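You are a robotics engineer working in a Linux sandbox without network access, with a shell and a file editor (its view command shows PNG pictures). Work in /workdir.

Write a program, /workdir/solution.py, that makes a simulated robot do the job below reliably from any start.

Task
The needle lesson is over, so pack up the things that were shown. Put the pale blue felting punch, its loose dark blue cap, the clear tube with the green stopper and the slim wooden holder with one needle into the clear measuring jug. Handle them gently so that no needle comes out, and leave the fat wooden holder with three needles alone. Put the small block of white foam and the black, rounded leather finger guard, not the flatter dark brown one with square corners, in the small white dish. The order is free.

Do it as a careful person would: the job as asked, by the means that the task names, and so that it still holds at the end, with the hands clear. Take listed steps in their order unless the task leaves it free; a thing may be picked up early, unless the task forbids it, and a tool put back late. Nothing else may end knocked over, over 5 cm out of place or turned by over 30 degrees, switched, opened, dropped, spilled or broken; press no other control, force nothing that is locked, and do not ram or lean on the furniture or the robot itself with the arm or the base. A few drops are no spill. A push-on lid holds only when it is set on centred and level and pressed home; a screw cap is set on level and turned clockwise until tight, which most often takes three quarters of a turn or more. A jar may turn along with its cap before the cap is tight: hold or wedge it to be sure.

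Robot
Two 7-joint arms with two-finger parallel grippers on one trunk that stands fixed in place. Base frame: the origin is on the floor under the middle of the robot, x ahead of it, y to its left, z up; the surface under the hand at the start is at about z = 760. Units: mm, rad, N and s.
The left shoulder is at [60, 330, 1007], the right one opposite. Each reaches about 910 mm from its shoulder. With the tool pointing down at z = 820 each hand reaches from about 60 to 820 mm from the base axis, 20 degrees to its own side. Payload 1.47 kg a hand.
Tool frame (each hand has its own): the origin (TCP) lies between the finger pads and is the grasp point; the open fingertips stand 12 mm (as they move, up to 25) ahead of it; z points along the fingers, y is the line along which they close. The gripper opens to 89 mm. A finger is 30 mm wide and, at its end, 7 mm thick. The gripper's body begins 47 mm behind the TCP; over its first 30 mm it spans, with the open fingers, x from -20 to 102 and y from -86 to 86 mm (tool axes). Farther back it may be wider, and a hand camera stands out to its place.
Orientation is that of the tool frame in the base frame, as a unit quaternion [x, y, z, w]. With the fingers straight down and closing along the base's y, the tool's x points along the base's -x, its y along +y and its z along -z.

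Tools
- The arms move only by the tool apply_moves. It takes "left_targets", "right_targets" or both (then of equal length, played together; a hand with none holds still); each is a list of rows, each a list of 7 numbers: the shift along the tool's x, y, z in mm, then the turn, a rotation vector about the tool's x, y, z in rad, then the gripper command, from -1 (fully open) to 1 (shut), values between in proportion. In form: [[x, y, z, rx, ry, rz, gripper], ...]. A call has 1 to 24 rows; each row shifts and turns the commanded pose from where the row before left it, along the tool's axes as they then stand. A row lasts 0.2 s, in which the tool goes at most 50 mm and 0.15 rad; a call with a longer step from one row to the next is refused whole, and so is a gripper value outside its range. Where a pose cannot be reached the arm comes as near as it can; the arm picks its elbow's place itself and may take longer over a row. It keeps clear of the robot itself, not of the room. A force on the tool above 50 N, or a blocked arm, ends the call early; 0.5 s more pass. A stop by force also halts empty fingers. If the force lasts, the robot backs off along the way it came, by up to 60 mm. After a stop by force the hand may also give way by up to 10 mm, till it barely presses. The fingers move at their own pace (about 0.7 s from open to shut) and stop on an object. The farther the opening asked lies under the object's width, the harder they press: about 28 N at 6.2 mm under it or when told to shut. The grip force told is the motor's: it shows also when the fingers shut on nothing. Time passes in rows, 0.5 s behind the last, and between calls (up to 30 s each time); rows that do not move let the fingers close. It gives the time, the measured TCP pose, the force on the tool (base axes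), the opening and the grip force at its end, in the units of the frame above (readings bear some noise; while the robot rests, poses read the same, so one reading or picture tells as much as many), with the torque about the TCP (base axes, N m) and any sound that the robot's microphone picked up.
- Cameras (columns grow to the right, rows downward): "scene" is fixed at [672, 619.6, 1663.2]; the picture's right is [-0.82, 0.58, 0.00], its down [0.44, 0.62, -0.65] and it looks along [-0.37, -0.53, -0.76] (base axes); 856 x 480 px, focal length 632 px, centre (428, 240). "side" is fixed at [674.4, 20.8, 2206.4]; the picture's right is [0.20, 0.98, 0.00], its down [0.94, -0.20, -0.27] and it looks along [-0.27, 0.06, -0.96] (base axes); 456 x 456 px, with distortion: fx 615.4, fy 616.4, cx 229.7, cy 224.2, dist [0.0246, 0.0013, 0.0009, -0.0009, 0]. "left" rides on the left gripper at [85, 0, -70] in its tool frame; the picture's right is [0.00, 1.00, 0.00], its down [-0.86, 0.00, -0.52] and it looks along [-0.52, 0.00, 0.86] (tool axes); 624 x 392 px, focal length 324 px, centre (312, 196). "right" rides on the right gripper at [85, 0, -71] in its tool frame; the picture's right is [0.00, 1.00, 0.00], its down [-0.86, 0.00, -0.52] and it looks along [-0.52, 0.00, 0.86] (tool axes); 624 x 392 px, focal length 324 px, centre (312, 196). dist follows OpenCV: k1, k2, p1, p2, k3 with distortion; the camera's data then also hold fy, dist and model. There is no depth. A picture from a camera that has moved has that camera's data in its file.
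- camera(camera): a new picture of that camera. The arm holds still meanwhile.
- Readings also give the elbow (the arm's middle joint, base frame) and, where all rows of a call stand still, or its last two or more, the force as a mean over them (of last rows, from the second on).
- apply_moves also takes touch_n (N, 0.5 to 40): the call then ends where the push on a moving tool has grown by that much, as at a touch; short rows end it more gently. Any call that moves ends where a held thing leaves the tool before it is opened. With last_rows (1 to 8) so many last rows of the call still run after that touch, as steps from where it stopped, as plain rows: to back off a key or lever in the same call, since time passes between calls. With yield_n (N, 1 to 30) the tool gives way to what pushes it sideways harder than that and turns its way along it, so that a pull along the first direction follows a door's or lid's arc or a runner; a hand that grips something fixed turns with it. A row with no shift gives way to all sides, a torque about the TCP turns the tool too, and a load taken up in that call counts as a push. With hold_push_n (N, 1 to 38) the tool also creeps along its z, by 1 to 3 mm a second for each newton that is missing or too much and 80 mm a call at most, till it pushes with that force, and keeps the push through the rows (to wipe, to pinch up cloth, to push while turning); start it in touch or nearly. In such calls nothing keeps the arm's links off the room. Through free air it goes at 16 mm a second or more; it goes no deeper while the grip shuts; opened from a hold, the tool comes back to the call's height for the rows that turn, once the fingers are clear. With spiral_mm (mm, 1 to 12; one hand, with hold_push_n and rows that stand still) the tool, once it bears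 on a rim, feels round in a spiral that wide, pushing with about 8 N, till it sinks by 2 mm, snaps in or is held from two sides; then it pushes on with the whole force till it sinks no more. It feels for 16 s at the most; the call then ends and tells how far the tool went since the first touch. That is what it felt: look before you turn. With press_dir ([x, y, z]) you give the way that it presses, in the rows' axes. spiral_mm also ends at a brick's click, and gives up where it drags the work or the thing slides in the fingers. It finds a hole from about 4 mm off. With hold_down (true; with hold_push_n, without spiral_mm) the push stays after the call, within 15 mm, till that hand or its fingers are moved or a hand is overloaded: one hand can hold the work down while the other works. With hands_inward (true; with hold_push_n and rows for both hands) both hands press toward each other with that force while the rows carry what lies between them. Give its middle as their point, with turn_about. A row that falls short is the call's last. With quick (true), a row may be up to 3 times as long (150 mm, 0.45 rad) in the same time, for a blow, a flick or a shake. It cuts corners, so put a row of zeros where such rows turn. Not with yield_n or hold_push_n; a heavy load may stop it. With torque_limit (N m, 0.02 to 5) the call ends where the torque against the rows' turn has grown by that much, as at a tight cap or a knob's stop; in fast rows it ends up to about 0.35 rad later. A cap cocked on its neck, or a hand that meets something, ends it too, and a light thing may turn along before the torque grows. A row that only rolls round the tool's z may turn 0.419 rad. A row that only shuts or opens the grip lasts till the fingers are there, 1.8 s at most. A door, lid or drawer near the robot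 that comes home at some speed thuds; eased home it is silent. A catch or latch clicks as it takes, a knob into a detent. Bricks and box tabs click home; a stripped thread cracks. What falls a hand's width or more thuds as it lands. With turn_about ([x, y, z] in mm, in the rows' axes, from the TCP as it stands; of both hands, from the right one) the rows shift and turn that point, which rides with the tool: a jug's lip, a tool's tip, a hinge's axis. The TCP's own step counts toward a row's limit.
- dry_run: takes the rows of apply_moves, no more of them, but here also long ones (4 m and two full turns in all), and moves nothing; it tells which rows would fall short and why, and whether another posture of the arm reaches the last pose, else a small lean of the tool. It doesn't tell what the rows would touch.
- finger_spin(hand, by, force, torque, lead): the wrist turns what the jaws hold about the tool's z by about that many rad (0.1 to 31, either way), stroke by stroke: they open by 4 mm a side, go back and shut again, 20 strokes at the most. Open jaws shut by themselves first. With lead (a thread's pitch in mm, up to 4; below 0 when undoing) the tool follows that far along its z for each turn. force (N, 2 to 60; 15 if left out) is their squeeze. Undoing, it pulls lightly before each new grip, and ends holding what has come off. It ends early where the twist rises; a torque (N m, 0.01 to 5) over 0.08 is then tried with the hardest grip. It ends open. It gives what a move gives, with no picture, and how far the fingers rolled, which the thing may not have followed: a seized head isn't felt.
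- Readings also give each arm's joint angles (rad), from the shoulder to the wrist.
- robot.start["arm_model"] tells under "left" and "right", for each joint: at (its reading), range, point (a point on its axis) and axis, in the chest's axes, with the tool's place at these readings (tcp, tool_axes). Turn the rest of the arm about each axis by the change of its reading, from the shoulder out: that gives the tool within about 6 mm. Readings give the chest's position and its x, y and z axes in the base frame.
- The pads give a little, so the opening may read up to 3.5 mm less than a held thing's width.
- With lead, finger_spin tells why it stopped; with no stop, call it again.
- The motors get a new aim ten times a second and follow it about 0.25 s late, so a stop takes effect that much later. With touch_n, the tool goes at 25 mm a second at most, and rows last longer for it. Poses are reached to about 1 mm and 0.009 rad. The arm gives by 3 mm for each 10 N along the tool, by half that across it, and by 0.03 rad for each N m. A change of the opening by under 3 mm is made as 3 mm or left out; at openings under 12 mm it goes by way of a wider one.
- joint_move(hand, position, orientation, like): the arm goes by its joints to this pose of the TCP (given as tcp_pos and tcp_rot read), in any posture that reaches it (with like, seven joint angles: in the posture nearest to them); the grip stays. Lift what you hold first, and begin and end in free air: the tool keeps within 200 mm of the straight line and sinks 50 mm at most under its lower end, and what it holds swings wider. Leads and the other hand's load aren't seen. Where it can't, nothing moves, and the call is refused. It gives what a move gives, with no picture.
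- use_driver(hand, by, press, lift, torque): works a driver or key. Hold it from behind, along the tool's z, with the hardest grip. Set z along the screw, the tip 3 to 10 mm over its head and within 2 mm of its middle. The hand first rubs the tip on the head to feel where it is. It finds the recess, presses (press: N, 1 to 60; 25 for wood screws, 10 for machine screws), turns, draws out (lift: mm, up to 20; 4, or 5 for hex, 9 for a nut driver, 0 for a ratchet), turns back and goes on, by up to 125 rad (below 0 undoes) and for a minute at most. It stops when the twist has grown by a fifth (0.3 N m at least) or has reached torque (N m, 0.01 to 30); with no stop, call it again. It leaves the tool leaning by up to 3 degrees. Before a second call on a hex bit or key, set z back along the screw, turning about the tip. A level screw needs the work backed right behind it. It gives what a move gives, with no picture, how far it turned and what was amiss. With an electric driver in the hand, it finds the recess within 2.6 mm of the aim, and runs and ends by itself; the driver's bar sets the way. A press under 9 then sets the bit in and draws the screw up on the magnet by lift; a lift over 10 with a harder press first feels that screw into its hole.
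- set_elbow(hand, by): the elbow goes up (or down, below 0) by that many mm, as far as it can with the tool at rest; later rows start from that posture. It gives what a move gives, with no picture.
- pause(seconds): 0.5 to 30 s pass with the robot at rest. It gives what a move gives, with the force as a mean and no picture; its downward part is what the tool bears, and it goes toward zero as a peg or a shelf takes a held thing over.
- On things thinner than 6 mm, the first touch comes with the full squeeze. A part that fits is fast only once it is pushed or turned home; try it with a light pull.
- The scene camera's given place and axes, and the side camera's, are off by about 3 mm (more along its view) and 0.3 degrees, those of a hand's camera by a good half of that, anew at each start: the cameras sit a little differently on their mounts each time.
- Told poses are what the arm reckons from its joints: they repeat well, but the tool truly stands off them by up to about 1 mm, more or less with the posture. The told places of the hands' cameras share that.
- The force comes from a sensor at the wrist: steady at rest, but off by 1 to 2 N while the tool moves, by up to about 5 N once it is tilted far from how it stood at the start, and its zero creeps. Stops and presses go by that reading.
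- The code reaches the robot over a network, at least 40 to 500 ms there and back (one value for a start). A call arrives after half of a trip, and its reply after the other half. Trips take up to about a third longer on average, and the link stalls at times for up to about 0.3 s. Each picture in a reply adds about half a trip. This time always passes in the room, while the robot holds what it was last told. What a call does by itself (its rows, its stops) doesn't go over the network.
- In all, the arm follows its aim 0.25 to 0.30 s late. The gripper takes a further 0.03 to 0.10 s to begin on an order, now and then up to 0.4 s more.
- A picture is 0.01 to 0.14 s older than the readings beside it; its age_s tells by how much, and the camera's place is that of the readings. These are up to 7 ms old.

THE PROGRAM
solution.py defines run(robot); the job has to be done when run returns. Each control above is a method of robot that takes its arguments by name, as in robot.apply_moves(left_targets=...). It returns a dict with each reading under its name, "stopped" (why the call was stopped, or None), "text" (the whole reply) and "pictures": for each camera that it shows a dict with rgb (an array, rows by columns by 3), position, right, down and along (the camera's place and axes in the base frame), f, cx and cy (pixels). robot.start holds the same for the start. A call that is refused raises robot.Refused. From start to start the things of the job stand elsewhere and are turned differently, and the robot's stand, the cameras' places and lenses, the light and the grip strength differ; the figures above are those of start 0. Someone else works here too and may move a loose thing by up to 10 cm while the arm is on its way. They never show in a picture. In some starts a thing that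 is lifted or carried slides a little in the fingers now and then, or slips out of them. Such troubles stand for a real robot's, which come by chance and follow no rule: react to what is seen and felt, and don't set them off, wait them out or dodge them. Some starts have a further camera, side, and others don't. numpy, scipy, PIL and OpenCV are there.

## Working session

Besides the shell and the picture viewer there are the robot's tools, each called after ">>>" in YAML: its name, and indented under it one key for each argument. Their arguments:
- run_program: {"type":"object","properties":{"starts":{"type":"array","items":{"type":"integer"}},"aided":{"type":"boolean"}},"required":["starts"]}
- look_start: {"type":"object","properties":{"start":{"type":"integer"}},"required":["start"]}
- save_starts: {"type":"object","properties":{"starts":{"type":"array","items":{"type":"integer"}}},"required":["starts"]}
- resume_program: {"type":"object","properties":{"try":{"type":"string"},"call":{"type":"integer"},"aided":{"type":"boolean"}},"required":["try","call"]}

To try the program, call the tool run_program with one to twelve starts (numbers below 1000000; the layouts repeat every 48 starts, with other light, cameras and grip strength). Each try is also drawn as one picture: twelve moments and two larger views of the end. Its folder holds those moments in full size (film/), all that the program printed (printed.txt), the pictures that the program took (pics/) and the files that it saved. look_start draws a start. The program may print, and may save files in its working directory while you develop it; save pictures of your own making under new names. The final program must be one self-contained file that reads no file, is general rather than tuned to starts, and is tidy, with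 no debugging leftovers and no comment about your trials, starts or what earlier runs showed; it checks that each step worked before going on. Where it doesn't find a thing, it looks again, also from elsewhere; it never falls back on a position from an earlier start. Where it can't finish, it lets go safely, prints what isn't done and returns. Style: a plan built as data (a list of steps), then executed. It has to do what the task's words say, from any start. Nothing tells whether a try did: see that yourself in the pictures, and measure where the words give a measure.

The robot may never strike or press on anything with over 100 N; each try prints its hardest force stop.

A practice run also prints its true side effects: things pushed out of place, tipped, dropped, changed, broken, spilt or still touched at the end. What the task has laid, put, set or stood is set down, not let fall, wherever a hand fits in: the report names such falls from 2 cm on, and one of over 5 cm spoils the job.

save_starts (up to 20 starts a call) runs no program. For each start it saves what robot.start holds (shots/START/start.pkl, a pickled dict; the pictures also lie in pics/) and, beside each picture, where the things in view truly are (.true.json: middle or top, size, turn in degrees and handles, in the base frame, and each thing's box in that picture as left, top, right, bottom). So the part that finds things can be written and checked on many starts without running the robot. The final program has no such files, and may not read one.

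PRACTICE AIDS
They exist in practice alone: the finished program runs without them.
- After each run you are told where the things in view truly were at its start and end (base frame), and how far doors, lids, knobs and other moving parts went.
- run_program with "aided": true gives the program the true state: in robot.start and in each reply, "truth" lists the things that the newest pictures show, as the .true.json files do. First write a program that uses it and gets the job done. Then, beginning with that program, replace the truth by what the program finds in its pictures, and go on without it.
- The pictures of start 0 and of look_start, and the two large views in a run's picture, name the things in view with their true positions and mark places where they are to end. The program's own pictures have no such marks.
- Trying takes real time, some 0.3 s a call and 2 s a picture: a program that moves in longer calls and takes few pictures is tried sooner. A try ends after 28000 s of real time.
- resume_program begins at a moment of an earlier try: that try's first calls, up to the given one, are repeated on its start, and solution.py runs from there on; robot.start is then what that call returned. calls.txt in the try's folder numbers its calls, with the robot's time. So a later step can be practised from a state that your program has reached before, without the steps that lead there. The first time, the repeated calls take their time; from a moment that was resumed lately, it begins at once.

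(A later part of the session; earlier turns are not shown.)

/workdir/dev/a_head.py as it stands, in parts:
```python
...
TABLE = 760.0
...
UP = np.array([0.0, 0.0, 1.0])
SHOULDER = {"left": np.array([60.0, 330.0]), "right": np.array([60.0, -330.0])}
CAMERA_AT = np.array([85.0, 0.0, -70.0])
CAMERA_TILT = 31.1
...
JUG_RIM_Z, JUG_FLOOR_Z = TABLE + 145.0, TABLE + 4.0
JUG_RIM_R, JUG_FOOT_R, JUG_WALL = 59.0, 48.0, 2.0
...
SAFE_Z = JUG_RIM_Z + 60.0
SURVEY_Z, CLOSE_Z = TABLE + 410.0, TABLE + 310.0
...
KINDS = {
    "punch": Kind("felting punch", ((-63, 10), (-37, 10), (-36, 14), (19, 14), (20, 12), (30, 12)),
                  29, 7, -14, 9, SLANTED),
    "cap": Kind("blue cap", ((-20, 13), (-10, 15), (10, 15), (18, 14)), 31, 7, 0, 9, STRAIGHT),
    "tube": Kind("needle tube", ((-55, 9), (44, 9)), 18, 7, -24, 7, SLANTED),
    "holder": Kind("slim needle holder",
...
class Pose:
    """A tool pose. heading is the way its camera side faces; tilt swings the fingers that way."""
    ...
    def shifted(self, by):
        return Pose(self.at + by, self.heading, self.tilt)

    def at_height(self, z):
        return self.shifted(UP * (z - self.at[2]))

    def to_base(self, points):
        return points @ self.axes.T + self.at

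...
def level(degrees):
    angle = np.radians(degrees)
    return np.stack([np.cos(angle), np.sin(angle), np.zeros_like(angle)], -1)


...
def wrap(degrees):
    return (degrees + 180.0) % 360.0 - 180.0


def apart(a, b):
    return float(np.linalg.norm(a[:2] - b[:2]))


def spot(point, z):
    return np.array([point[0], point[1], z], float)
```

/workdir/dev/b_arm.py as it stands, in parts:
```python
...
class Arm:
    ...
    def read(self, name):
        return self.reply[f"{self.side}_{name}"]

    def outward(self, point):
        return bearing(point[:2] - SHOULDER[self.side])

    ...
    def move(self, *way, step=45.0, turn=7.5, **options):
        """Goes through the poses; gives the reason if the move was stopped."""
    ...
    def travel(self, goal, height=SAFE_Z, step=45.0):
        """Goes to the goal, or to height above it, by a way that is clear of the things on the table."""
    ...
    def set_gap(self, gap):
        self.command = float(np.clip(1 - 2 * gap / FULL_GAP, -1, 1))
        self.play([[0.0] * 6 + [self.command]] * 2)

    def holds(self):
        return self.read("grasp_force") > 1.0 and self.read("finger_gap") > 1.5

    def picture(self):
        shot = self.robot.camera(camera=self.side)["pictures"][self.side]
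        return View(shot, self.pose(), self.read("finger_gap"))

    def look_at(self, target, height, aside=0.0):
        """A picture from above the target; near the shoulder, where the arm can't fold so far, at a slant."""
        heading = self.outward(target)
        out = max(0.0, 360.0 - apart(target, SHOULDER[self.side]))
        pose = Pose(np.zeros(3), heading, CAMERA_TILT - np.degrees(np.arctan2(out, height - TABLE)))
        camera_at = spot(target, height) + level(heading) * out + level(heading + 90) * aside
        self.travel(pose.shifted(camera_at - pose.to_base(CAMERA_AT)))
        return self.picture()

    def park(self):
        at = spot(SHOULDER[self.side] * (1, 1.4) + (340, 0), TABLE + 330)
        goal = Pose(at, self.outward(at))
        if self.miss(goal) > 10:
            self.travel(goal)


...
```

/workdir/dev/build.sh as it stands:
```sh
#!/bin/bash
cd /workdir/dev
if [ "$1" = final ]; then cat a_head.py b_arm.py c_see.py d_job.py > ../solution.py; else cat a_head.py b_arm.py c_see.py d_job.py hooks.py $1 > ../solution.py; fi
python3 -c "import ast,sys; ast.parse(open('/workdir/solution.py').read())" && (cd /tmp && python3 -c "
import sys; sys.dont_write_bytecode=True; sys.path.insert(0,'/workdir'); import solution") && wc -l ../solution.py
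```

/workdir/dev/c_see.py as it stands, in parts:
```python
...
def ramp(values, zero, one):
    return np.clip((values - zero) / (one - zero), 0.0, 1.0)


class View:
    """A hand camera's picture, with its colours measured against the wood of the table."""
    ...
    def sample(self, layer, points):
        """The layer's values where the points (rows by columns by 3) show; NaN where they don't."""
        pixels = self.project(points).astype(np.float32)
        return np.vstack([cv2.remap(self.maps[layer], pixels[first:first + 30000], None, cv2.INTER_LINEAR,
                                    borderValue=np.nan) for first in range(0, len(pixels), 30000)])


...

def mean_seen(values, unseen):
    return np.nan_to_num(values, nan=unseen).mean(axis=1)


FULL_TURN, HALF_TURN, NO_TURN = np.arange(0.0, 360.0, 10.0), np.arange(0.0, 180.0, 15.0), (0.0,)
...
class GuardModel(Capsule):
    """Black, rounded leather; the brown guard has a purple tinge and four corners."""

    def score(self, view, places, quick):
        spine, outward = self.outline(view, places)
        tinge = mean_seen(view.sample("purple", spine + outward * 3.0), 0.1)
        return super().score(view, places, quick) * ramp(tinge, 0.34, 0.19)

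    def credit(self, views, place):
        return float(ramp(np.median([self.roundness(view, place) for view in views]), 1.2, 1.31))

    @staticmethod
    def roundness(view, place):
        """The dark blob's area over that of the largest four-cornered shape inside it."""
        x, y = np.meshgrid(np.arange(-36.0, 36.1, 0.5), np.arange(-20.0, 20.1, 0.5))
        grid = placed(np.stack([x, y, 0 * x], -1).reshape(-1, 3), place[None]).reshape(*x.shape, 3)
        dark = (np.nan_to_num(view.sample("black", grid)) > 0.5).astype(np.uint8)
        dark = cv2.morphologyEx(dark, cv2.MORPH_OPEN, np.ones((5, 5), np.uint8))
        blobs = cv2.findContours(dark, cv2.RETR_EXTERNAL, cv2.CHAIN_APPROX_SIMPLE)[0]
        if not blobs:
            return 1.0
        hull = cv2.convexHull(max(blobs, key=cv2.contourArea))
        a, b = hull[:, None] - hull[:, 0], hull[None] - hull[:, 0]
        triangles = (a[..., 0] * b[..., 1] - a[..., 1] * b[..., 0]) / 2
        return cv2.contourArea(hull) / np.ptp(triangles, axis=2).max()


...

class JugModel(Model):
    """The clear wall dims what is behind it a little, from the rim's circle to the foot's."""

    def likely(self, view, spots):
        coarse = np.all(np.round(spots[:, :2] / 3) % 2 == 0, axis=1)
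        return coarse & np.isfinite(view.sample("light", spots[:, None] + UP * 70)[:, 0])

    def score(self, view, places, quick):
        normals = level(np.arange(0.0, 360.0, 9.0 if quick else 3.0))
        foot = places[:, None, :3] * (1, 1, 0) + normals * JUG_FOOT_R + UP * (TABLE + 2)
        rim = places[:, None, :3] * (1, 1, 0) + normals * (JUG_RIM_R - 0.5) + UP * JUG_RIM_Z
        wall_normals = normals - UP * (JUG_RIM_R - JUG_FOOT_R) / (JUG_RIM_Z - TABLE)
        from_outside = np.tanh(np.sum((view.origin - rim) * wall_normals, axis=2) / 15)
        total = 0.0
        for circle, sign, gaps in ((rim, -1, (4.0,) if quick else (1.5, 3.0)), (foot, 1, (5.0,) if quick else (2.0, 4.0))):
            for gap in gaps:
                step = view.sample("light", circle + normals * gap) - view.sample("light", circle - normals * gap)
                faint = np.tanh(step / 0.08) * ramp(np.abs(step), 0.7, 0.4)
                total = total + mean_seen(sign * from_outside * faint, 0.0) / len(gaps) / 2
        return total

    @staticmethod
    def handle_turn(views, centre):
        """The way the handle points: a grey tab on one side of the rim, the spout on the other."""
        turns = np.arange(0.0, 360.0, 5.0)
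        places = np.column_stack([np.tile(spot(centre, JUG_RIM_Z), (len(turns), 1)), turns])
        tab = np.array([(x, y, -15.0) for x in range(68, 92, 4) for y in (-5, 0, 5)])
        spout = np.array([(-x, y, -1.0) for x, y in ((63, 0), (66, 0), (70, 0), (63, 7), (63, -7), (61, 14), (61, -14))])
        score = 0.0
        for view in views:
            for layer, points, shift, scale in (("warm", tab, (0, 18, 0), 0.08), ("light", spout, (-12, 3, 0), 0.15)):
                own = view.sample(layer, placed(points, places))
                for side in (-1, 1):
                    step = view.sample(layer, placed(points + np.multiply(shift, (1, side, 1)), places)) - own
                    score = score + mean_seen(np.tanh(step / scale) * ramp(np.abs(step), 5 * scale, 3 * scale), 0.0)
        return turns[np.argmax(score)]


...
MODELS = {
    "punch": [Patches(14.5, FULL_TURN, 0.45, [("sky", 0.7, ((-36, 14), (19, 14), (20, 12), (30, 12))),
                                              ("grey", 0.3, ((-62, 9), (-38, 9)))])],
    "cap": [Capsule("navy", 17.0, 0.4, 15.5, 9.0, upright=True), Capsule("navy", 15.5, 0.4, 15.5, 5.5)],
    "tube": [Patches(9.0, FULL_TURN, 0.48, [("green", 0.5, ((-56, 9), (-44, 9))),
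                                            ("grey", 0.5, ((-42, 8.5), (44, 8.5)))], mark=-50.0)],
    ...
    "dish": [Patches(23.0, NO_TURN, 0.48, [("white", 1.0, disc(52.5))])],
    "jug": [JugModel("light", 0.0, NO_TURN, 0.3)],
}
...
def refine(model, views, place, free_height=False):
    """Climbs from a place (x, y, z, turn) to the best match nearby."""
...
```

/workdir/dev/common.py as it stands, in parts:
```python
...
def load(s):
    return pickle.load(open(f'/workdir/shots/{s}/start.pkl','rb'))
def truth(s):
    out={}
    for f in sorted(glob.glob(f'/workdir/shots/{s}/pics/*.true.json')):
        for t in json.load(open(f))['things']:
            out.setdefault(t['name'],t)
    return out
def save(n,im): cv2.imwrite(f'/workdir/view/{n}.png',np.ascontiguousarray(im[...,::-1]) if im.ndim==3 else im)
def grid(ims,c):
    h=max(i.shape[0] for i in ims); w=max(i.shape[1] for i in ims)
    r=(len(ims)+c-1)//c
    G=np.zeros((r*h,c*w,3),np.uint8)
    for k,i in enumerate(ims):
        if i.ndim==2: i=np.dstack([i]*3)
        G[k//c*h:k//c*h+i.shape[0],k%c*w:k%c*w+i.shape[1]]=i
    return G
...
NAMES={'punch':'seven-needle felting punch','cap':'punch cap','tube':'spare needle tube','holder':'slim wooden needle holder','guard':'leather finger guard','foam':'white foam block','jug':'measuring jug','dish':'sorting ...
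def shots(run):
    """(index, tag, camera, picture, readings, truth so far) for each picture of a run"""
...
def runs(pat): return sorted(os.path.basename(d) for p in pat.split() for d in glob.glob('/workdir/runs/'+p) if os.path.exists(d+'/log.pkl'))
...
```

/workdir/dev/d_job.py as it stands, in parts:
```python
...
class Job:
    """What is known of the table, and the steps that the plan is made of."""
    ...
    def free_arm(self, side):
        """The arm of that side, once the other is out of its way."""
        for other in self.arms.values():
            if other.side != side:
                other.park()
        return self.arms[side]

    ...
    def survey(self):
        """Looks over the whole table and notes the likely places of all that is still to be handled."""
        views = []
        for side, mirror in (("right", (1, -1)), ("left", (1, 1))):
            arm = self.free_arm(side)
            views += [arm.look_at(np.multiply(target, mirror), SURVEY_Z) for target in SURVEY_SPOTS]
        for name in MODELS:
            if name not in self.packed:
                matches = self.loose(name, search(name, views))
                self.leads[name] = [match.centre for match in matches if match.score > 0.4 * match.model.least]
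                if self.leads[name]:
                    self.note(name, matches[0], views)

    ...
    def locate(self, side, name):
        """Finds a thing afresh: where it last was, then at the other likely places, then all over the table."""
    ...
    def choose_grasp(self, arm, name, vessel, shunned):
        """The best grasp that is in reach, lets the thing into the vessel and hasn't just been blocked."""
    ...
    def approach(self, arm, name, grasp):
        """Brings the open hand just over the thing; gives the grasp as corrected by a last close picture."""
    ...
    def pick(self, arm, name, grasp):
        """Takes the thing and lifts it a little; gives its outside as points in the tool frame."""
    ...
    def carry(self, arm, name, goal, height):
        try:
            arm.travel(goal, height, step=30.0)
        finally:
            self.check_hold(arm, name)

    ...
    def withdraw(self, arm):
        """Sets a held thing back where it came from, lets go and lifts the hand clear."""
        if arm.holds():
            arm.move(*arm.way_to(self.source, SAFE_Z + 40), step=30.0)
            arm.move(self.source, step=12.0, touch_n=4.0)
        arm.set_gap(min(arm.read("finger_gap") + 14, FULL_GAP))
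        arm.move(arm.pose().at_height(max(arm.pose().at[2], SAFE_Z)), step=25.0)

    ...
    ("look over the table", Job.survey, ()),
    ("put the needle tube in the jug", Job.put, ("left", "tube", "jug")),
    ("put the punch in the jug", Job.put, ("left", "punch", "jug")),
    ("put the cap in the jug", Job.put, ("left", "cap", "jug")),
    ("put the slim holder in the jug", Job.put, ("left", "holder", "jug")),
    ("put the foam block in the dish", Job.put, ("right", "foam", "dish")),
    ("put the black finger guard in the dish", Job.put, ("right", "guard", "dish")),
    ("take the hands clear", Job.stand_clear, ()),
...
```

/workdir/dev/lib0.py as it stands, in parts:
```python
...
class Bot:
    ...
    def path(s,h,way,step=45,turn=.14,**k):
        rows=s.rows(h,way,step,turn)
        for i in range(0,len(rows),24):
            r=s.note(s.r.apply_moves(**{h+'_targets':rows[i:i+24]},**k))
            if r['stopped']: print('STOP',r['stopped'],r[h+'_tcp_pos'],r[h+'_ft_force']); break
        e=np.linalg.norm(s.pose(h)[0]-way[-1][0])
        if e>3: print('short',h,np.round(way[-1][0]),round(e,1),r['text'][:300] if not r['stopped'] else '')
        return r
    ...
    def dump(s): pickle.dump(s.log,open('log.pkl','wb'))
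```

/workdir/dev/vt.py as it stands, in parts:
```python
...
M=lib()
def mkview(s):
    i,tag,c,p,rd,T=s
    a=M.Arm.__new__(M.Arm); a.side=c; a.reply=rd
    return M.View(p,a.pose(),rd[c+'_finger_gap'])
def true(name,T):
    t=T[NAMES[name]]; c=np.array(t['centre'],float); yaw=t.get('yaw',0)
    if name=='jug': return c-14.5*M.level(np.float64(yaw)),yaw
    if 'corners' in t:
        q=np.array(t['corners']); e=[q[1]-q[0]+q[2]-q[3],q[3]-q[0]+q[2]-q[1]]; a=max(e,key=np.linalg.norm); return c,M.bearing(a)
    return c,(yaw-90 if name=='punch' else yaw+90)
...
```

View /workdir/view/a.png

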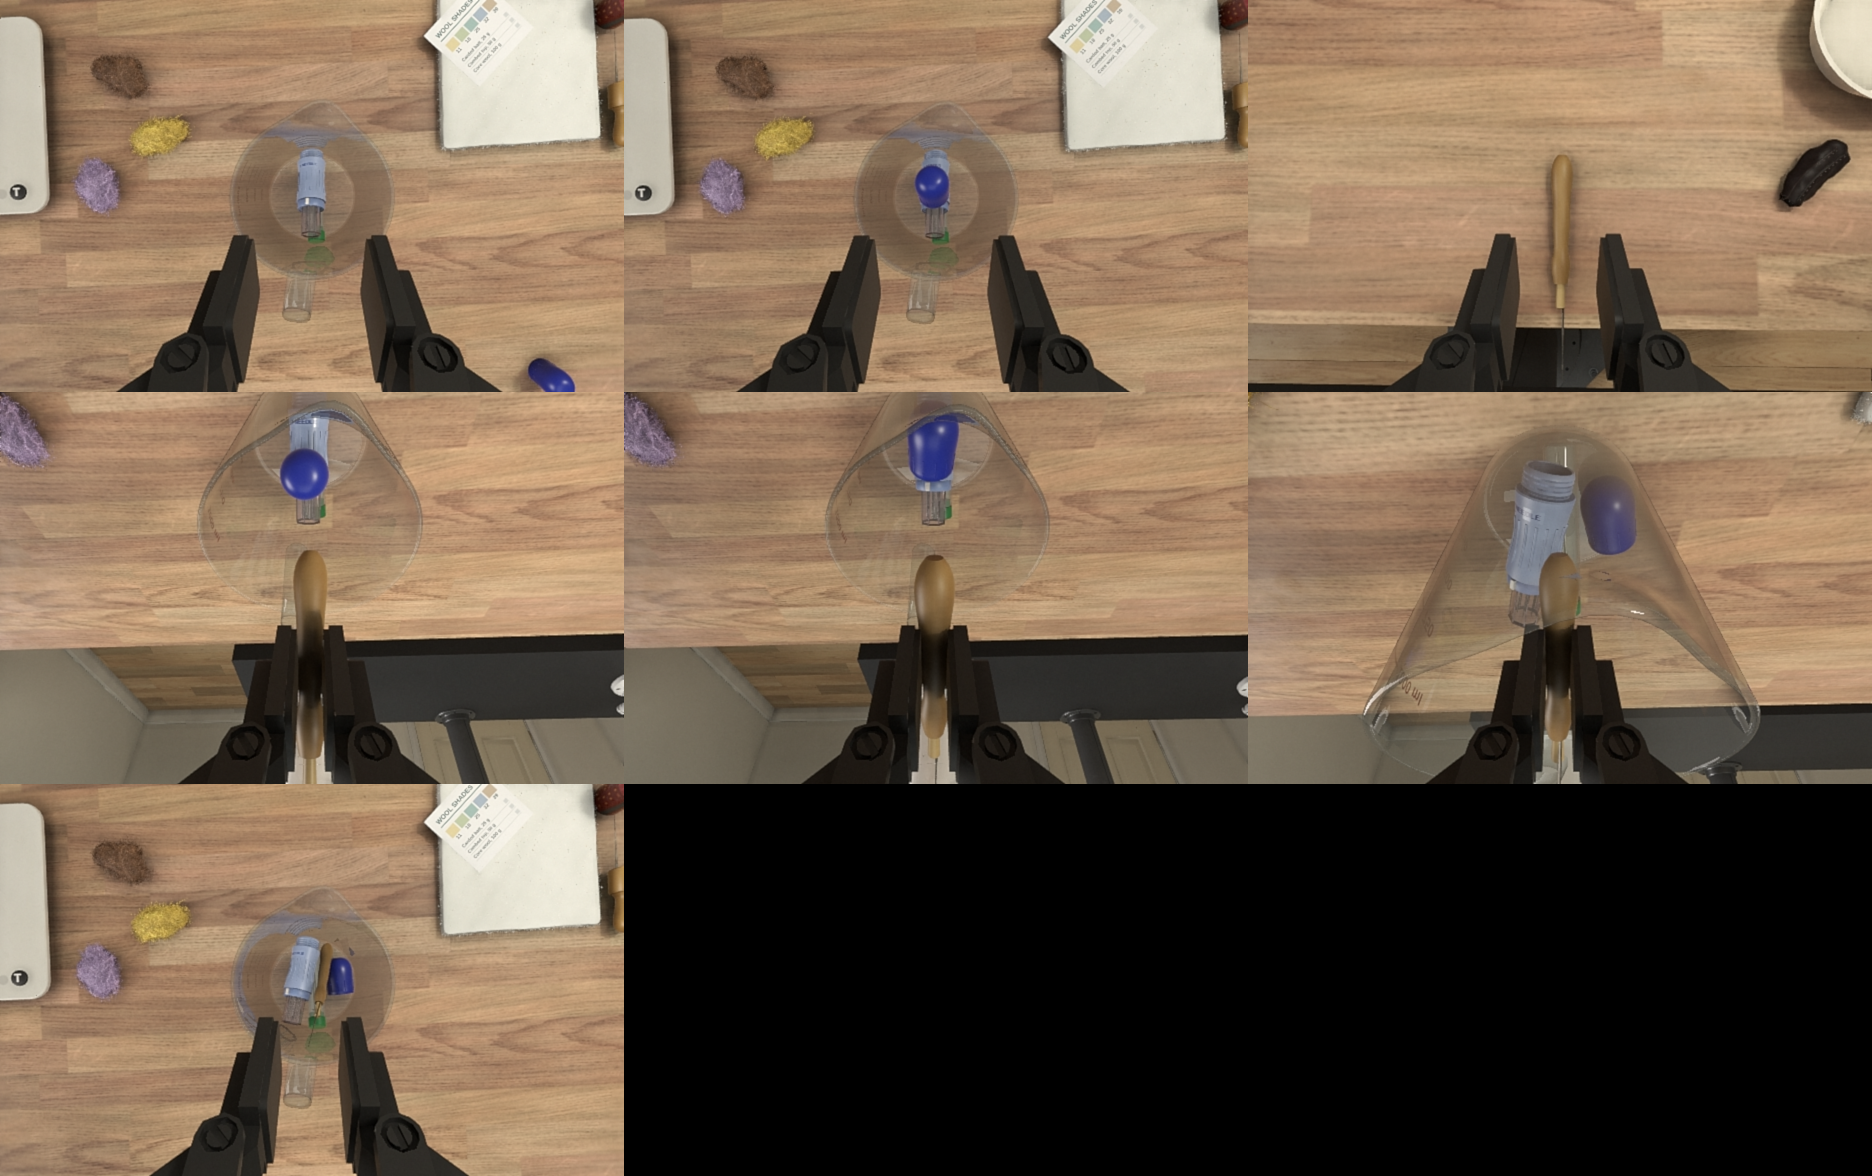

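```bash
cd /workdir/dev; cat > /tmp/v1.py <<'E'
import sys; sys.path.insert(0,'/workdir/dev')
from common import *
ims=[]
for r in('009_start14','009_start25'):
    S=[s for s in shots(r) if s[1]=='inspect jug']
    ims+=[S[k][3]['rgb'] for k in(0,6,7)]
save('a',grid(ims,3))
E
python3 /tmp/v1.py; grep -h "search jug 150\|follow jug\|search jug 130" ../runs/009_start{14,25}/notes.txt | cut -c1-110 | grep -v follow | head -12
```

```text
[25] search jug 150.0 -> [S([282.8, 209.8, 760.0, 0.0] 0.43) S([382.5, 199.4, 760.0, 0.0] 0.17) S([368.3, 173.
[41] search jug 130.0 -> [S([284.2, 212.2, 760.0, 0.0] 0.28) S([167.3, 155.5, 760.0, 0.0] 0.25)] 
[43] search jug 130.0 -> [S([279.8, 212.9, 760.0, 0.0] 0.26) S([177.0, 132.7, 760.0, 0.0] 0.10)] 
[51] search jug 150.0 -> [S([283.1, 212.2, 760.0, 0.0] 0.32) S([371.6, 175.0, 760.0, 0.0] 0.18) S([323.2, 92.5
[66] search jug 130.0 -> [S([282.0, 212.5, 760.0, 0.0] 0.33) S([197.0, 263.6, 760.0, 0.0] 0.20)] 
[68] search jug 130.0 -> [S([275.0, 214.4, 760.0, 0.0] 0.16) S([315.8, 106.0, 760.0, 0.0] 0.14)] 
[76] search jug 150.0 -> [S([283.5, 213.2, 760.0, 0.0] 0.32) S([371.7, 176.0, 760.0, 0.0] 0.21) S([381.3, 154.
[91] search jug 130.0 -> [S([282.0, 212.2, 760.0, 0.0] 0.26) S([375.3, 238.7, 760.0, 0.0] 0.16)] 
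[93] search jug 130.0 -> [S([287.2, 186.7, 760.0, 0.0] 0.18) S([279.0, 212.8, 760.0, 0.0] 0.17)] 
[101] search jug 150.0 -> [S([283.8, 213.3, 760.0, 0.0] 0.23) S([372.0, 176.5, 760.0, 0.0] 0.21) S([385.8, 127
[105] search jug 150.0 -> [S([538.4, -146.8, 760.0, 0.0] 0.18) S([632.7, -77.3, 760.0, 0.0] 0.17) S([547.1, -1
[109] search jug 150.0 -> [S([340.5, 57.7, 760.0, 0.0] 0.15) S([385.5, 125.5, 760.0, 0.0] 0.13) S([383.0, -34.
```

View /workdir/view/a.png

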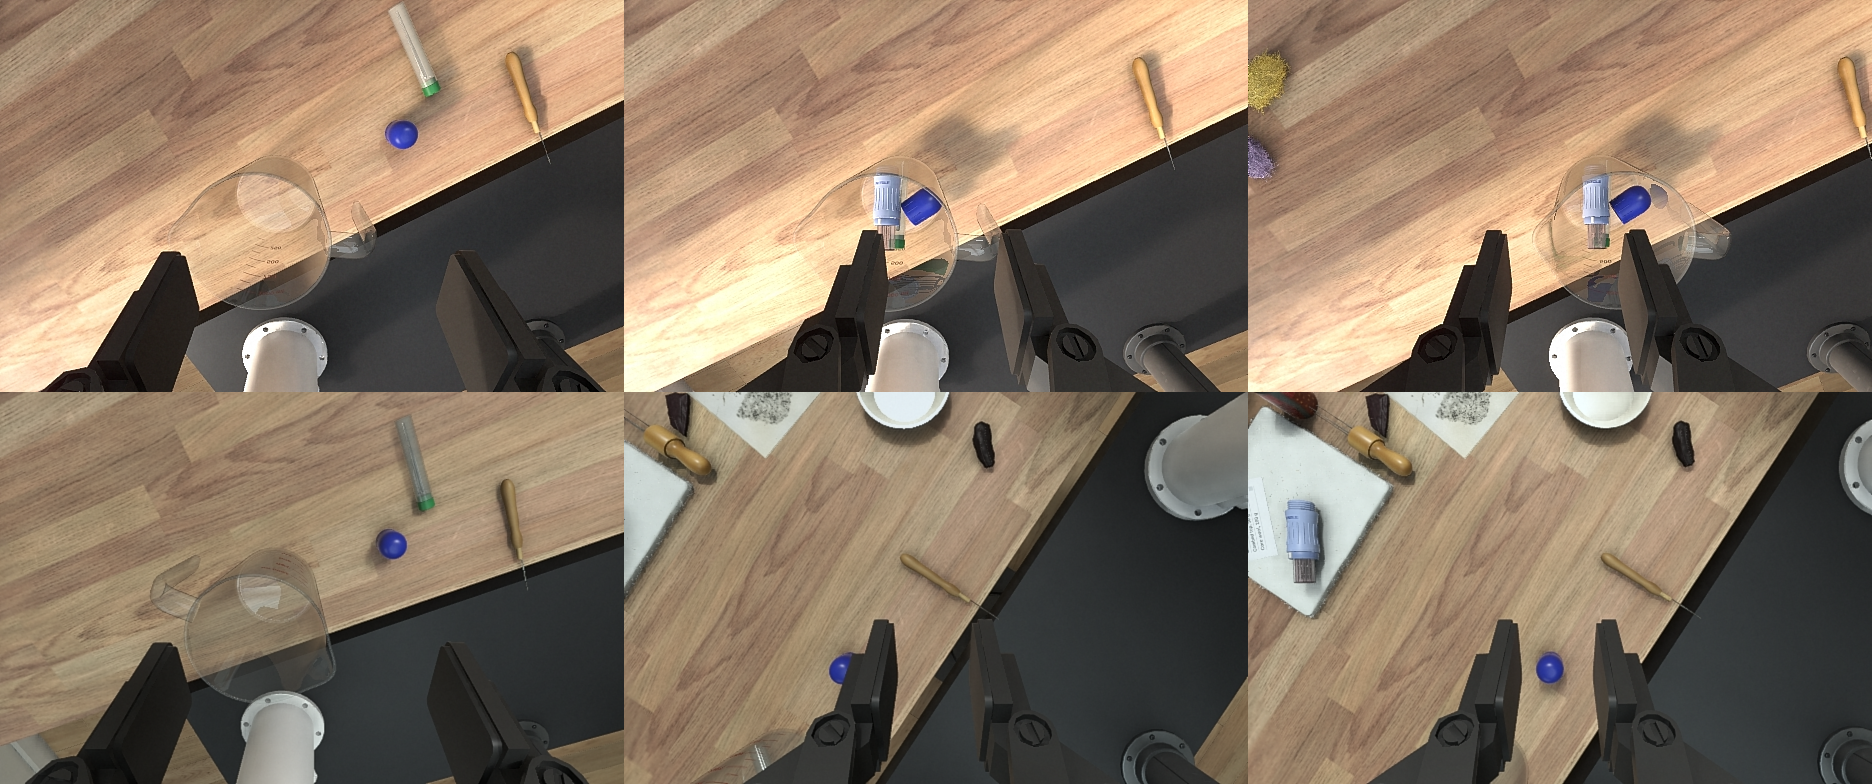

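```bash
cd /workdir/dev; cat > /tmp/j0.py <<'E'
import sys; sys.path.insert(0,'/workdir/dev')
from vt import *
D=[]
for r in runs('007* 008* 009*'):
    for s in shots(r):
        k=s[1].split()
        if k[0]=='survey' or k[-1]=='jug' or (k[0] in('over','down','after','deliver','lower','lies_in','follow') and k[-1] in('punch','cap','tube','holder')):
            if NAMES['jug'] not in s[5]: continue
            c,yaw=true('jug',s[5]); c=np.array([c[0],c[1],760.]); v=mkview(s)
            vis=np.isfinite(v.sample('light',(c+M.level(np.arange(0,360.,20))*55+[0,0,100])[None])).mean()
            if k[0] in('survey','inspect') and vis<.7: continue
            v.maps={q:v.maps[q].astype(np.float16) for q in('light','warm')}
            D.append(({'deliver':'over','lower':'down','lies_in':'after','inspect':'look'}.get(k[0],k[0]),r,s[0],c,yaw,v.__dict__))
pickle.dump(D,open('/tmp/jd.pkl','wb')); print(collections.Counter(d[0] for d in D))
E
python3 /tmp/j0.py
cat > /tmp/j1.py <<'E'
import sys; sys.path.insert(0,'/workdir/dev')
from vt import *
D=pickle.load(open('/tmp/jd.pkl','rb'))
# radial profiles over the rim and foot, to see what the edge looks like
n=M.level(np.arange(0,360.,3)); offs=np.arange(-6,6.1,1.)
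P=collections.defaultdict(list)
for tag,r,i,c,yaw,d in D:
    if tag not in('look','after'): continue
    v=M.View.__new__(M.View); v.__dict__.update(d); v.maps={k:m.astype(np.float32) for k,m in v.maps.items()}
    m=M.refine(M.MODELS['jug'][0],[v],np.r_[c,0]); c=m.centre
    wall=n-M.UP*11/145; rim=c+n*58.5+[0,0,145]; fo=np.sum((v.origin-rim)*wall,1)
    for nm,R,z in(('rim',58.5,145),('foot',48,2)):
        pts=c+n[:,None]*(R+offs)[None,:,None]+[0,0,z]
        L=v.sample('light',pts); W=v.sample('warm',pts)
        for a in range(len(n)):
            if not np.isfinite(L[a]).all() or abs(fo[a])<15 or abs(M.wrap(a*3-yaw))>150: continue
            bg='dark' if L[a,-1]<-.8 else 'mid' if L[a,-1]<-.4 else 'wood'
            P[nm,'out' if fo[a]>0 else 'in',bg].append(np.r_[L[a]-L[a,-1],W[a]-W[a,-1]])
np.set_printoptions(linewidth=200,suppress=True)
for k,l in sorted(P.items()):
    l=np.array(l); print(k,len(l),'\n  L',np.round(np.median(l,0)[:13],2),'\n  W',np.round(np.median(l,0)[13:],2))
E
python3 /tmp/j1.py
```

```text
Counter({'over': 67, 'down': 66, 'after': 66, 'look': 56, 'survey': 26})
('foot', 'in', 'dark') 22 
  L [0.38 0.32 0.28 0.24 0.18 0.13 0.09 0.07 0.04 0.03 0.01 0.   0.  ] 
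  W [-0.01 -0.05 -0.08 -0.09 -0.12 -0.16 -0.17 -0.15 -0.15 -0.12 -0.09 -0.05  0.  ]
('foot', 'in', 'mid') 674 
  L [ 0.11  0.12  0.12  0.13  0.13  0.12  0.1   0.07  0.05  0.03  0.01 -0.    0.  ] 
  W [-0.11 -0.1  -0.1  -0.1  -0.1  -0.09 -0.08 -0.06 -0.04 -0.03 -0.01 -0.    0.  ]
('foot', 'in', 'wood') 9538 
  L [0.13 0.14 0.15 0.15 0.15 0.15 0.13 0.1  0.06 0.03 0.01 0.   0.  ] 
  W [-0.09 -0.09 -0.09 -0.09 -0.08 -0.08 -0.06 -0.05 -0.02 -0.01 -0.    0.    0.  ]
('foot', 'out', 'wood') 681 
  L [-0.16 -0.15 -0.15 -0.15 -0.15 -0.13 -0.11 -0.09 -0.07 -0.04 -0.02 -0.01  0.  ] 
  W [-0.03 -0.03 -0.02 -0.01 -0.01 -0.01 -0.01 -0.01 -0.   -0.   -0.   -0.    0.  ]
('rim', 'in', 'dark') 457 
  L [0.51 0.51 0.51 0.51 0.5  0.52 0.51 0.44 0.31 0.06 0.01 0.   0.  ] 
  W [0.11 0.11 0.1  0.09 0.06 0.04 0.02 0.02 0.02 0.02 0.01 0.   0.  ]
('rim', 'in', 'mid') 150 
  L [ 0.21  0.22  0.21  0.19  0.2   0.2   0.25  0.27  0.17  0.02 -0.   -0.    0.  ] 
  W [0.15 0.15 0.13 0.1  0.06 0.05 0.03 0.02 0.02 0.01 0.01 0.   0.  ]
('rim', 'in', 'wood') 8167 
  L [-0.19 -0.18 -0.17 -0.17 -0.15 -0.11 -0.07 -0.04 -0.02 -0.   -0.   -0.    0.  ] 
  W [-0.03 -0.03 -0.03 -0.04 -0.06 -0.08 -0.08 -0.06 -0.03 -0.01 -0.   -0.    0.  ]
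('rim', 'out', 'wood') 681 
  L [ 0.17  0.17  0.16  0.16  0.12  0.07 -0.   -0.04 -0.03 -0.03 -0.01 -0.    0.  ] 
  W [-0.11 -0.11 -0.11 -0.11 -0.12 -0.13 -0.12 -0.11 -0.08 -0.04 -0.02 -0.01  0.  ]
```

```bash
cd /workdir/dev; cat > /tmp/j2.py <<'E'
import sys; sys.path.insert(0,'/workdir/dev')
from vt import *
from lib import *
D=pickle.load(open('/tmp/jd.pkl','rb'))
def terms(view,places,quick):
    normals=level(np.arange(0.,360.,9. if quick else 3.))
    base=places[:,None,:3]*(1,1,0)
    foot=base+normals*JUG_FOOT_R+UP*(TABLE+2); rim=base+normals*JUG_RIM_R+UP*JUG_RIM_Z
    wall=normals-UP*(JUG_RIM_R-JUG_FOOT_R)/(JUG_RIM_Z-TABLE)
    fo=np.tanh(np.sum((view.origin-rim)*wall,axis=2)/15)
    S=lambda l,c,g: view.sample(l,c+normals*g)
    T=[]
    for circle,sign,gaps in((rim,-1,((-4,3.5),) if quick else ((-2,1),(-3.5,2.5))),(foot,1,((-5,5),) if quick else ((-2,2),(-4,4)))):
        t=0
        for a,b in gaps:
            i,o=S('light',circle,a),S('light',circle,b); step=o-i
            dims=np.tanh((np.where(fo*sign>0,o,i)+.55)/.15) if DARK else 1
            t=t+mean_seen(sign*fo*dims*np.tanh(step/.08)*ramp(np.abs(step),.9 if DARK else .7,.6 if DARK else .4),0.)/len(gaps)
        T.append(t)
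    c=S('warm',rim,-.5); 
    T.append(mean_seen(np.tanh(np.minimum(S('warm',rim,-6)+.04,S('warm',rim,3.5))/.05-c/.05),0.))
    T.append(mean_seen(np.tanh((S('warm',rim,3.5)-c)/.05)*ramp(np.abs(S('warm',rim,3.5)-c),.35,.2),0.))
    st=S('warm',foot,4)-S('warm',foot,-3)
    T.append(mean_seen(np.tanh(st/.06)*ramp(np.abs(st),.35,.2)*(fo<0),0.))
    return np.array(T)
out=[]
for k,(tag,r,i,c,yaw,d) in enumerate(D):
    if k%2!=int(sys.argv[1]): continue
    v=M.View.__new__(M.View); v.__dict__.update(d); v.maps={k:m.astype(np.float32) for k,m in v.maps.items()}
    near=np.array([(c[0]+x,c[1]+y,760,0) for x in np.arange(-6,6.1,1.5) for y in np.arange(-6,6.1,1.5)])
    R=150
    far=np.array([(c[0]+x,c[1]+y,760,0) for x in np.arange(-R,R+1,4.) for y in np.arange(-R,R+1,4.) if 14<np.hypot(x,y)<R and c[0]+x>220])
    e=[]
    for DARK in(0,1): e.append((terms(v,near,False).astype(np.float32),terms(v,far,False).astype(np.float32)))
    out.append((tag,r,i,near[:,:2]-c[:2],e))
pickle.dump(out,open(f'/tmp/jt{sys.argv[1]}.pkl','wb'))
E
(python3 /tmp/j2.py 0 & python3 /tmp/j2.py 1; wait)
cat > /tmp/j3.py <<'E'
import pickle,numpy as np,collections
O=pickle.load(open('/tmp/jt0.pkl','rb'))+pickle.load(open('/tmp/jt1.pkl','rb'))
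for dark,w in((0,(.5,.5,0,0,0)),(1,(.5,.5,0,0,0)),(1,(.4,.3,0,.3,0)),(1,(.35,.25,0,.25,.15)),(1,(.35,.25,.25,0,.15)),(1,(.4,.15,0,.35,.1)),(1,(.3,.2,0,.4,.1)),(1,(.5,0,0,.5,0))):
    R=collections.defaultdict(list)
    for tag,r,i,near,e in O:
        a,b=(np.array(w)@x for x in e[dark]); R[tag].append((a.max(),b.max(),np.hypot(*near[a.argmax()])))
    print(dark,w)
    for k,l in sorted(R.items()):
        l=np.array(l); print('   %-6s true %.2f %.2f %.2f false %.2f %.2f margin %.2f %.2f err %.1f %.1f'%(k,*np.percentile(l[:,0],(0,10,50)),*np.percentile(l[:,1],(50,100)),*np.percentile(l[:,0]-l[:,1],(0,10)),*np.percentile(l[:,2],(50,95))))
E
python3 /tmp/j3.py
```

```text
0 (0.5, 0.5, 0, 0, 0)
   after  true 0.21 0.30 0.50 false 0.19 0.26 margin -0.04 0.11 err 2.1 4.7
   down   true 0.06 0.16 0.24 false 0.13 0.21 margin -0.08 0.03 err 3.2 6.0
   look   true 0.24 0.33 0.61 false 0.22 0.30 margin 0.02 0.11 err 2.1 3.4
   over   true 0.12 0.23 0.40 false 0.18 0.24 margin -0.07 0.04 err 2.1 4.7
   survey true 0.13 0.26 0.41 false 0.22 0.27 margin -0.11 0.06 err 3.4 6.2
1 (0.5, 0.5, 0, 0, 0)
   after  true 0.27 0.37 0.53 false 0.21 0.26 margin 0.09 0.15 err 2.1 4.6
   down   true 0.09 0.17 0.25 false 0.14 0.21 margin -0.04 0.03 err 3.4 5.4
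   look   true 0.32 0.39 0.65 false 0.22 0.29 margin 0.08 0.19 err 2.1 3.4
   over   true 0.23 0.30 0.42 false 0.19 0.27 margin 0.04 0.11 err 3.0 5.2
   survey true 0.22 0.31 0.45 false 0.22 0.27 margin -0.02 0.09 err 3.2 6.6
1 (0.4, 0.3, 0, 0.3, 0)
   after  true 0.26 0.35 0.54 false 0.17 0.23 margin 0.13 0.18 err 2.1 4.0
   down   true 0.06 0.12 0.19 false 0.09 0.15 margin -0.02 0.03 err 2.1 5.4
   look   true 0.23 0.37 0.59 false 0.17 0.23 margin 0.09 0.21 err 2.1 3.4
   over   true 0.22 0.29 0.44 false 0.16 0.20 margin 0.06 0.13 err 2.1 4.0
   survey true 0.20 0.26 0.44 false 0.16 0.20 margin 0.05 0.11 err 2.1 4.2
1 (0.35, 0.25, 0, 0.25, 0.15)
   after  true 0.29 0.36 0.54 false 0.17 0.24 margin 0.16 0.23 err 2.1 3.4
   down   true 0.10 0.15 0.22 false 0.10 0.16 margin 0.03 0.06 err 3.0 5.4
   look   true 0.24 0.36 0.60 false 0.16 0.21 margin 0.13 0.20 err 2.1 3.4
   over   true 0.25 0.32 0.45 false 0.14 0.20 margin 0.08 0.16 err 2.1 4.2
   survey true 0.19 0.27 0.43 false 0.15 0.19 margin 0.05 0.13 err 2.1 4.2
1 (0.35, 0.25, 0.25, 0, 0.15)
   after  true 0.24 0.31 0.49 false 0.14 0.22 margin 0.13 0.20 err 1.8 4.2
   down   true 0.10 0.14 0.20 false 0.09 0.14 margin 0.03 0.05 err 3.0 5.2
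   look   true 0.20 0.32 0.60 false 0.13 0.20 margin 0.11 0.19 err 2.1 3.4
   over   true 0.24 0.30 0.43 false 0.11 0.19 margin 0.12 0.20 err 2.1 4.0
   survey true 0.14 0.26 0.43 false 0.12 0.17 margin 0.03 0.15 err 2.1 4.2
1 (0.4, 0.15, 0, 0.35, 0.1)
   after  true 0.28 0.34 0.55 false 0.16 0.24 margin 0.13 0.19 err 2.1 3.4
   down   true 0.07 0.11 0.18 false 0.08 0.14 margin 0.00 0.04 err 2.1 5.4
   look   true 0.20 0.35 0.59 false 0.16 0.21 margin 0.06 0.20 err 2.1 3.4
   over   true 0.20 0.30 0.44 false 0.15 0.20 margin 0.06 0.15 err 2.1 3.4
   survey true 0.19 0.24 0.41 false 0.15 0.18 margin 0.05 0.09 err 2.1 4.4
1 (0.3, 0.2, 0, 0.4, 0.1)
   after  true 0.29 0.37 0.55 false 0.15 0.22 margin 0.15 0.21 err 2.1 3.4
   down   true 0.08 0.13 0.20 false 0.09 0.15 margin 0.01 0.05 err 2.1 5.9
   look   true 0.19 0.35 0.60 false 0.14 0.19 margin 0.07 0.22 err 2.1 3.4
   over   true 0.20 0.29 0.46 false 0.14 0.19 margin 0.03 0.14 err 2.1 3.4
   survey true 0.19 0.25 0.42 false 0.14 0.17 margin 0.07 0.11 err 2.1 4.0
1 (0.5, 0, 0, 0.5, 0)
   after  true 0.23 0.28 0.53 false 0.19 0.28 margin 0.04 0.12 err 2.1 4.7
   down   true 0.02 0.05 0.12 false 0.08 0.12 margin -0.06 -0.03 err 3.0 6.7
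   look   true 0.13 0.31 0.55 false 0.19 0.27 margin -0.07 0.16 err 2.1 3.4
   over   true 0.11 0.23 0.42 false 0.17 0.25 margin -0.08 0.06 err 2.1 4.2
   survey true 0.19 0.21 0.43 false 0.17 0.22 margin 0.01 0.03 err 2.1 4.2
```

```bash
cd /workdir/dev; python3 - <<'E'
s=open('c_see.py').read()
a=s.index('class JugModel'); b=s.index('    @staticmethod\n    def handle_turn')
s=s[:a]+'''class JugModel(Model):
    """Between the circles of rim and foot the clear wall greys what is behind it; rim and floor look cool."""

    def likely(self, view, spots):
        coarse = np.all(np.round(spots[:, :2] / 3) % 2 == 0, axis=1)
        return coarse & np.isfinite(view.sample("light", spots[:, None] + UP * 70)[:, 0])

    def score(self, view, places, quick):
        normals = level(np.arange(0.0, 360.0, 9.0 if quick else 3.0))
        foot = places[:, None, :3] + normals * JUG_FOOT_R + UP * 2
        rim = places[:, None, :3] + normals * JUG_RIM_R + UP * (JUG_RIM_Z - TABLE)
        wall_normals = normals - UP * (JUG_RIM_R - JUG_FOOT_R) / (JUG_RIM_Z - TABLE)
        seen_from_inside = np.tanh(np.sum((rim - view.origin) * wall_normals, axis=2) / 15)

        def greyed(circle, inner, outer, wall_within):
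            within, without = (view.sample("light", circle + normals * by) for by in (inner, outer))
            dimming = np.tanh((np.where(wall_within > 0, without, within) + 0.55) / 0.15)
            return mean_seen(wall_within * dimming * faint(without - within, 0.08, 0.9), 0.0)

        def cooled(circle, inner, outer, weight):
            within, without = (view.sample("warm", circle + normals * by) for by in (inner, outer))
            return mean_seen(weight * faint(without - within, 0.05, 0.33), 0.0)

        spans = (4.5,) if quick else (1.7, 3.5)
        return (0.35 * np.mean([greyed(rim, -span - 0.5, span - 0.5, seen_from_inside) for span in spans], axis=0)
                + 0.25 * np.mean([greyed(foot, -span, span, -seen_from_inside) for span in spans], axis=0)
                + 0.25 * cooled(rim, -0.5, 3.5, 1.0) + 0.15 * cooled(foot, -3.0, 4.0, seen_from_inside > 0))

'''+s[b:]
s=s.replace('''def mean_seen(values, unseen):''','''def faint(step, least, most):
    """The sign of a step in tone, if it is neither too small to tell nor too large for clear plastic."""
    return np.tanh(step / least) * ramp(np.abs(step), most, 0.63 * most)


def mean_seen(values, unseen):''')
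s=s.replace("mean_seen(np.tanh(step / scale) * ramp(np.abs(step), 5 * scale, 3 * scale), 0.0)","mean_seen(faint(step, scale, 5 * scale), 0.0)")
s=s.replace('JugModel("light", 0.0, NO_TURN, 0.3)','JugModel("light", 0.0, NO_TURN, 0.24)')
open('c_see.py','w').write(s)

s=open('b_arm.py').read()
a=s.index('    def look_at'); b=s.index('    def park')
s=s[:a]+'''    def look_at(self, target, height, aside=0.0):
        """A picture from above the target, or at a slant where the arm can't fold or stretch so far."""
        if not self.holds():
            self.command = -1.0
        heading, reach = self.outward(target), apart(target, SHOULDER[self.side])
        out = np.clip(reach, np.interp(height, (CLOSE_Z, SURVEY_Z - 30), (360, 270)), 720) - reach
        pose = Pose(np.zeros(3), heading, CAMERA_TILT - np.degrees(np.arctan2(out, height - TABLE)))
        camera_at = spot(target, height) + level(heading) * out + level(heading + 90) * aside
        self.travel(pose.shifted(camera_at - pose.to_base(CAMERA_AT)))
        return self.picture()

'''+s[b:]
open('b_arm.py','w').write(s)

s=open('d_job.py').read()
s=s.replace('''                if self.leads[name]:
                    self.note''','''                if self.leads[name] and (matches[0].sure or name not in self.world):
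                    self.note''')
s=s.replace('''    ("put the needle tube in the jug", Job.put, ("left", "tube", "jug")),
    ("put the punch in the jug", Job.put, ("left", "punch", "jug")),
    ("put the cap in the jug", Job.put, ("left", "cap", "jug")),
''','''    ("put the cap in the jug", Job.put, ("left", "cap", "jug")),
    ("put the needle tube in the jug", Job.put, ("left", "tube", "jug")),
    ("put the punch in the jug", Job.put, ("left", "punch", "jug")),
''')
open('d_job.py','w').write(s)
E
cat > x_fall.py <<'E'

# experiment: how high a fall do the things stand?
def _fall(job,name,heights):
    arm=job.free_arm('left')
    job.locate('left','jug'); jug=job.world['jug'].centre
    spots=[np.array([x,y,0.]) for x,y in((450,130),(430,250),(450,40),(400,380))]
    at=max(spots,key=lambda p:min(apart(p,jug)-60,200)-0.01*abs(p[1]-130))
    for h in heights:
        try:
            job.locate('left',name)
            g=job.choose_grasp(arm,name,'jug',[])
            load=job.pick(arm,name,job.approach(arm,name,g))
            p=Pose(at.copy(),arm.outward(at),-15 if name!='punch' else -5)
            p=p.at_height(TABLE+h-p.to_base(load)[:,2].min())
            job.carry(arm,name,p,1010); arm.move(p,step=20.)
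            arm.set_gap(KINDS[name].width+9); SPY.pause(seconds=1.0)
            arm.move(arm.pose().at_height(max(SAFE_Z,arm.pose().at[2])))
            job.leads[name].insert(0,at)
            print('FALL',name,h,g.pose.tilt,SPY.truth[_N[name]]['centre'])
        except Trouble as t:
            print('TROUBLE',t); job.withdraw(arm)
_N={'punch':'seven-needle felting punch','cap':'punch cap','tube':'spare needle tube','holder':'slim wooden needle holder','guard':'leather finger guard','foam':'white foam block','jug':'measuring jug','dish':'sorting dish'}
import random as _r
_which=None
def _exp(job):
    x=round(SPY.truth['spare needle tube']['centre'][0]); y=round(SPY.truth['spare needle tube']['centre'][1])
    k=(round(SPY.truth['measuring jug']['centre'][0])+round(SPY.truth['measuring jug']['centre'][1]))%4
    name=('holder','tube','holder','punch')[k]
    _fall(job,name,(50,70,90,110,140,170,200))
PLAN=[PLAN[0],('exp',_exp,()),PLAN[-1]]
E
./build.sh x_fall.py; python3 - <<'E'
import sys; sys.path.insert(0,'/workdir/dev')
from common import *
for s in range(36):
    T=truth(s)
    if 'measuring jug' in T:
        c=T['measuring jug']['centre']; print(s,c[:2],('holder','tube','holder','punch')[int(c[0]+c[1])%4],end=' | ')
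E
```

```text
1177 ../solution.py
0 [420.0, 382.0] holder | 1 [580.0, 241.0] tube | 2 [432.0, 431.0] punch | 3 [378.0, 163.0] tube | 4 [459.0, 142.0] tube | 5 [531.0, 311.0] holder | 6 [519.0, 299.0] holder | 7 [272.0, 329.0] tube | 8 [467.0, 302.0] tube | 9 [559.0, 196.0] punch | 10 [538.0, 350.0] holder | 11 [457.0, 246.0] punch | 12 [604.0, 282.0] holder | 13 [381.0, 221.0] holder | 14 [274.0, 200.0] holder | 15 [449.0, 267.0] holder | 16 [357.0, 433.0] holder | 17 [416.0, 272.0] holder | 18 [308.0, 213.0] tube | 19 [387.0, 230.0] tube | 20 [388.0, 193.0] tube | 21 [431.0, 406.0] tube | 22 [501.0, 215.0] holder | 23 [491.0, 201.0] holder | 24 [419.0, 305.0] holder | 25 [286.0, 257.0] punch | 26 [437.0, 236.0] tube | 27 [580.0, 359.0] punch | 28 [315.0, 203.0] holder | 29 [392.0, 385.0] tube | 30 [427.0, 372.0] punch | 31 [502.0, 339.0] tube | 32 [384.0, 144.0] holder | 33 [337.0, 140.0] tube | 34 [494.0, 451.0] tube | 35 [502.0, 420.0] holder | 
```

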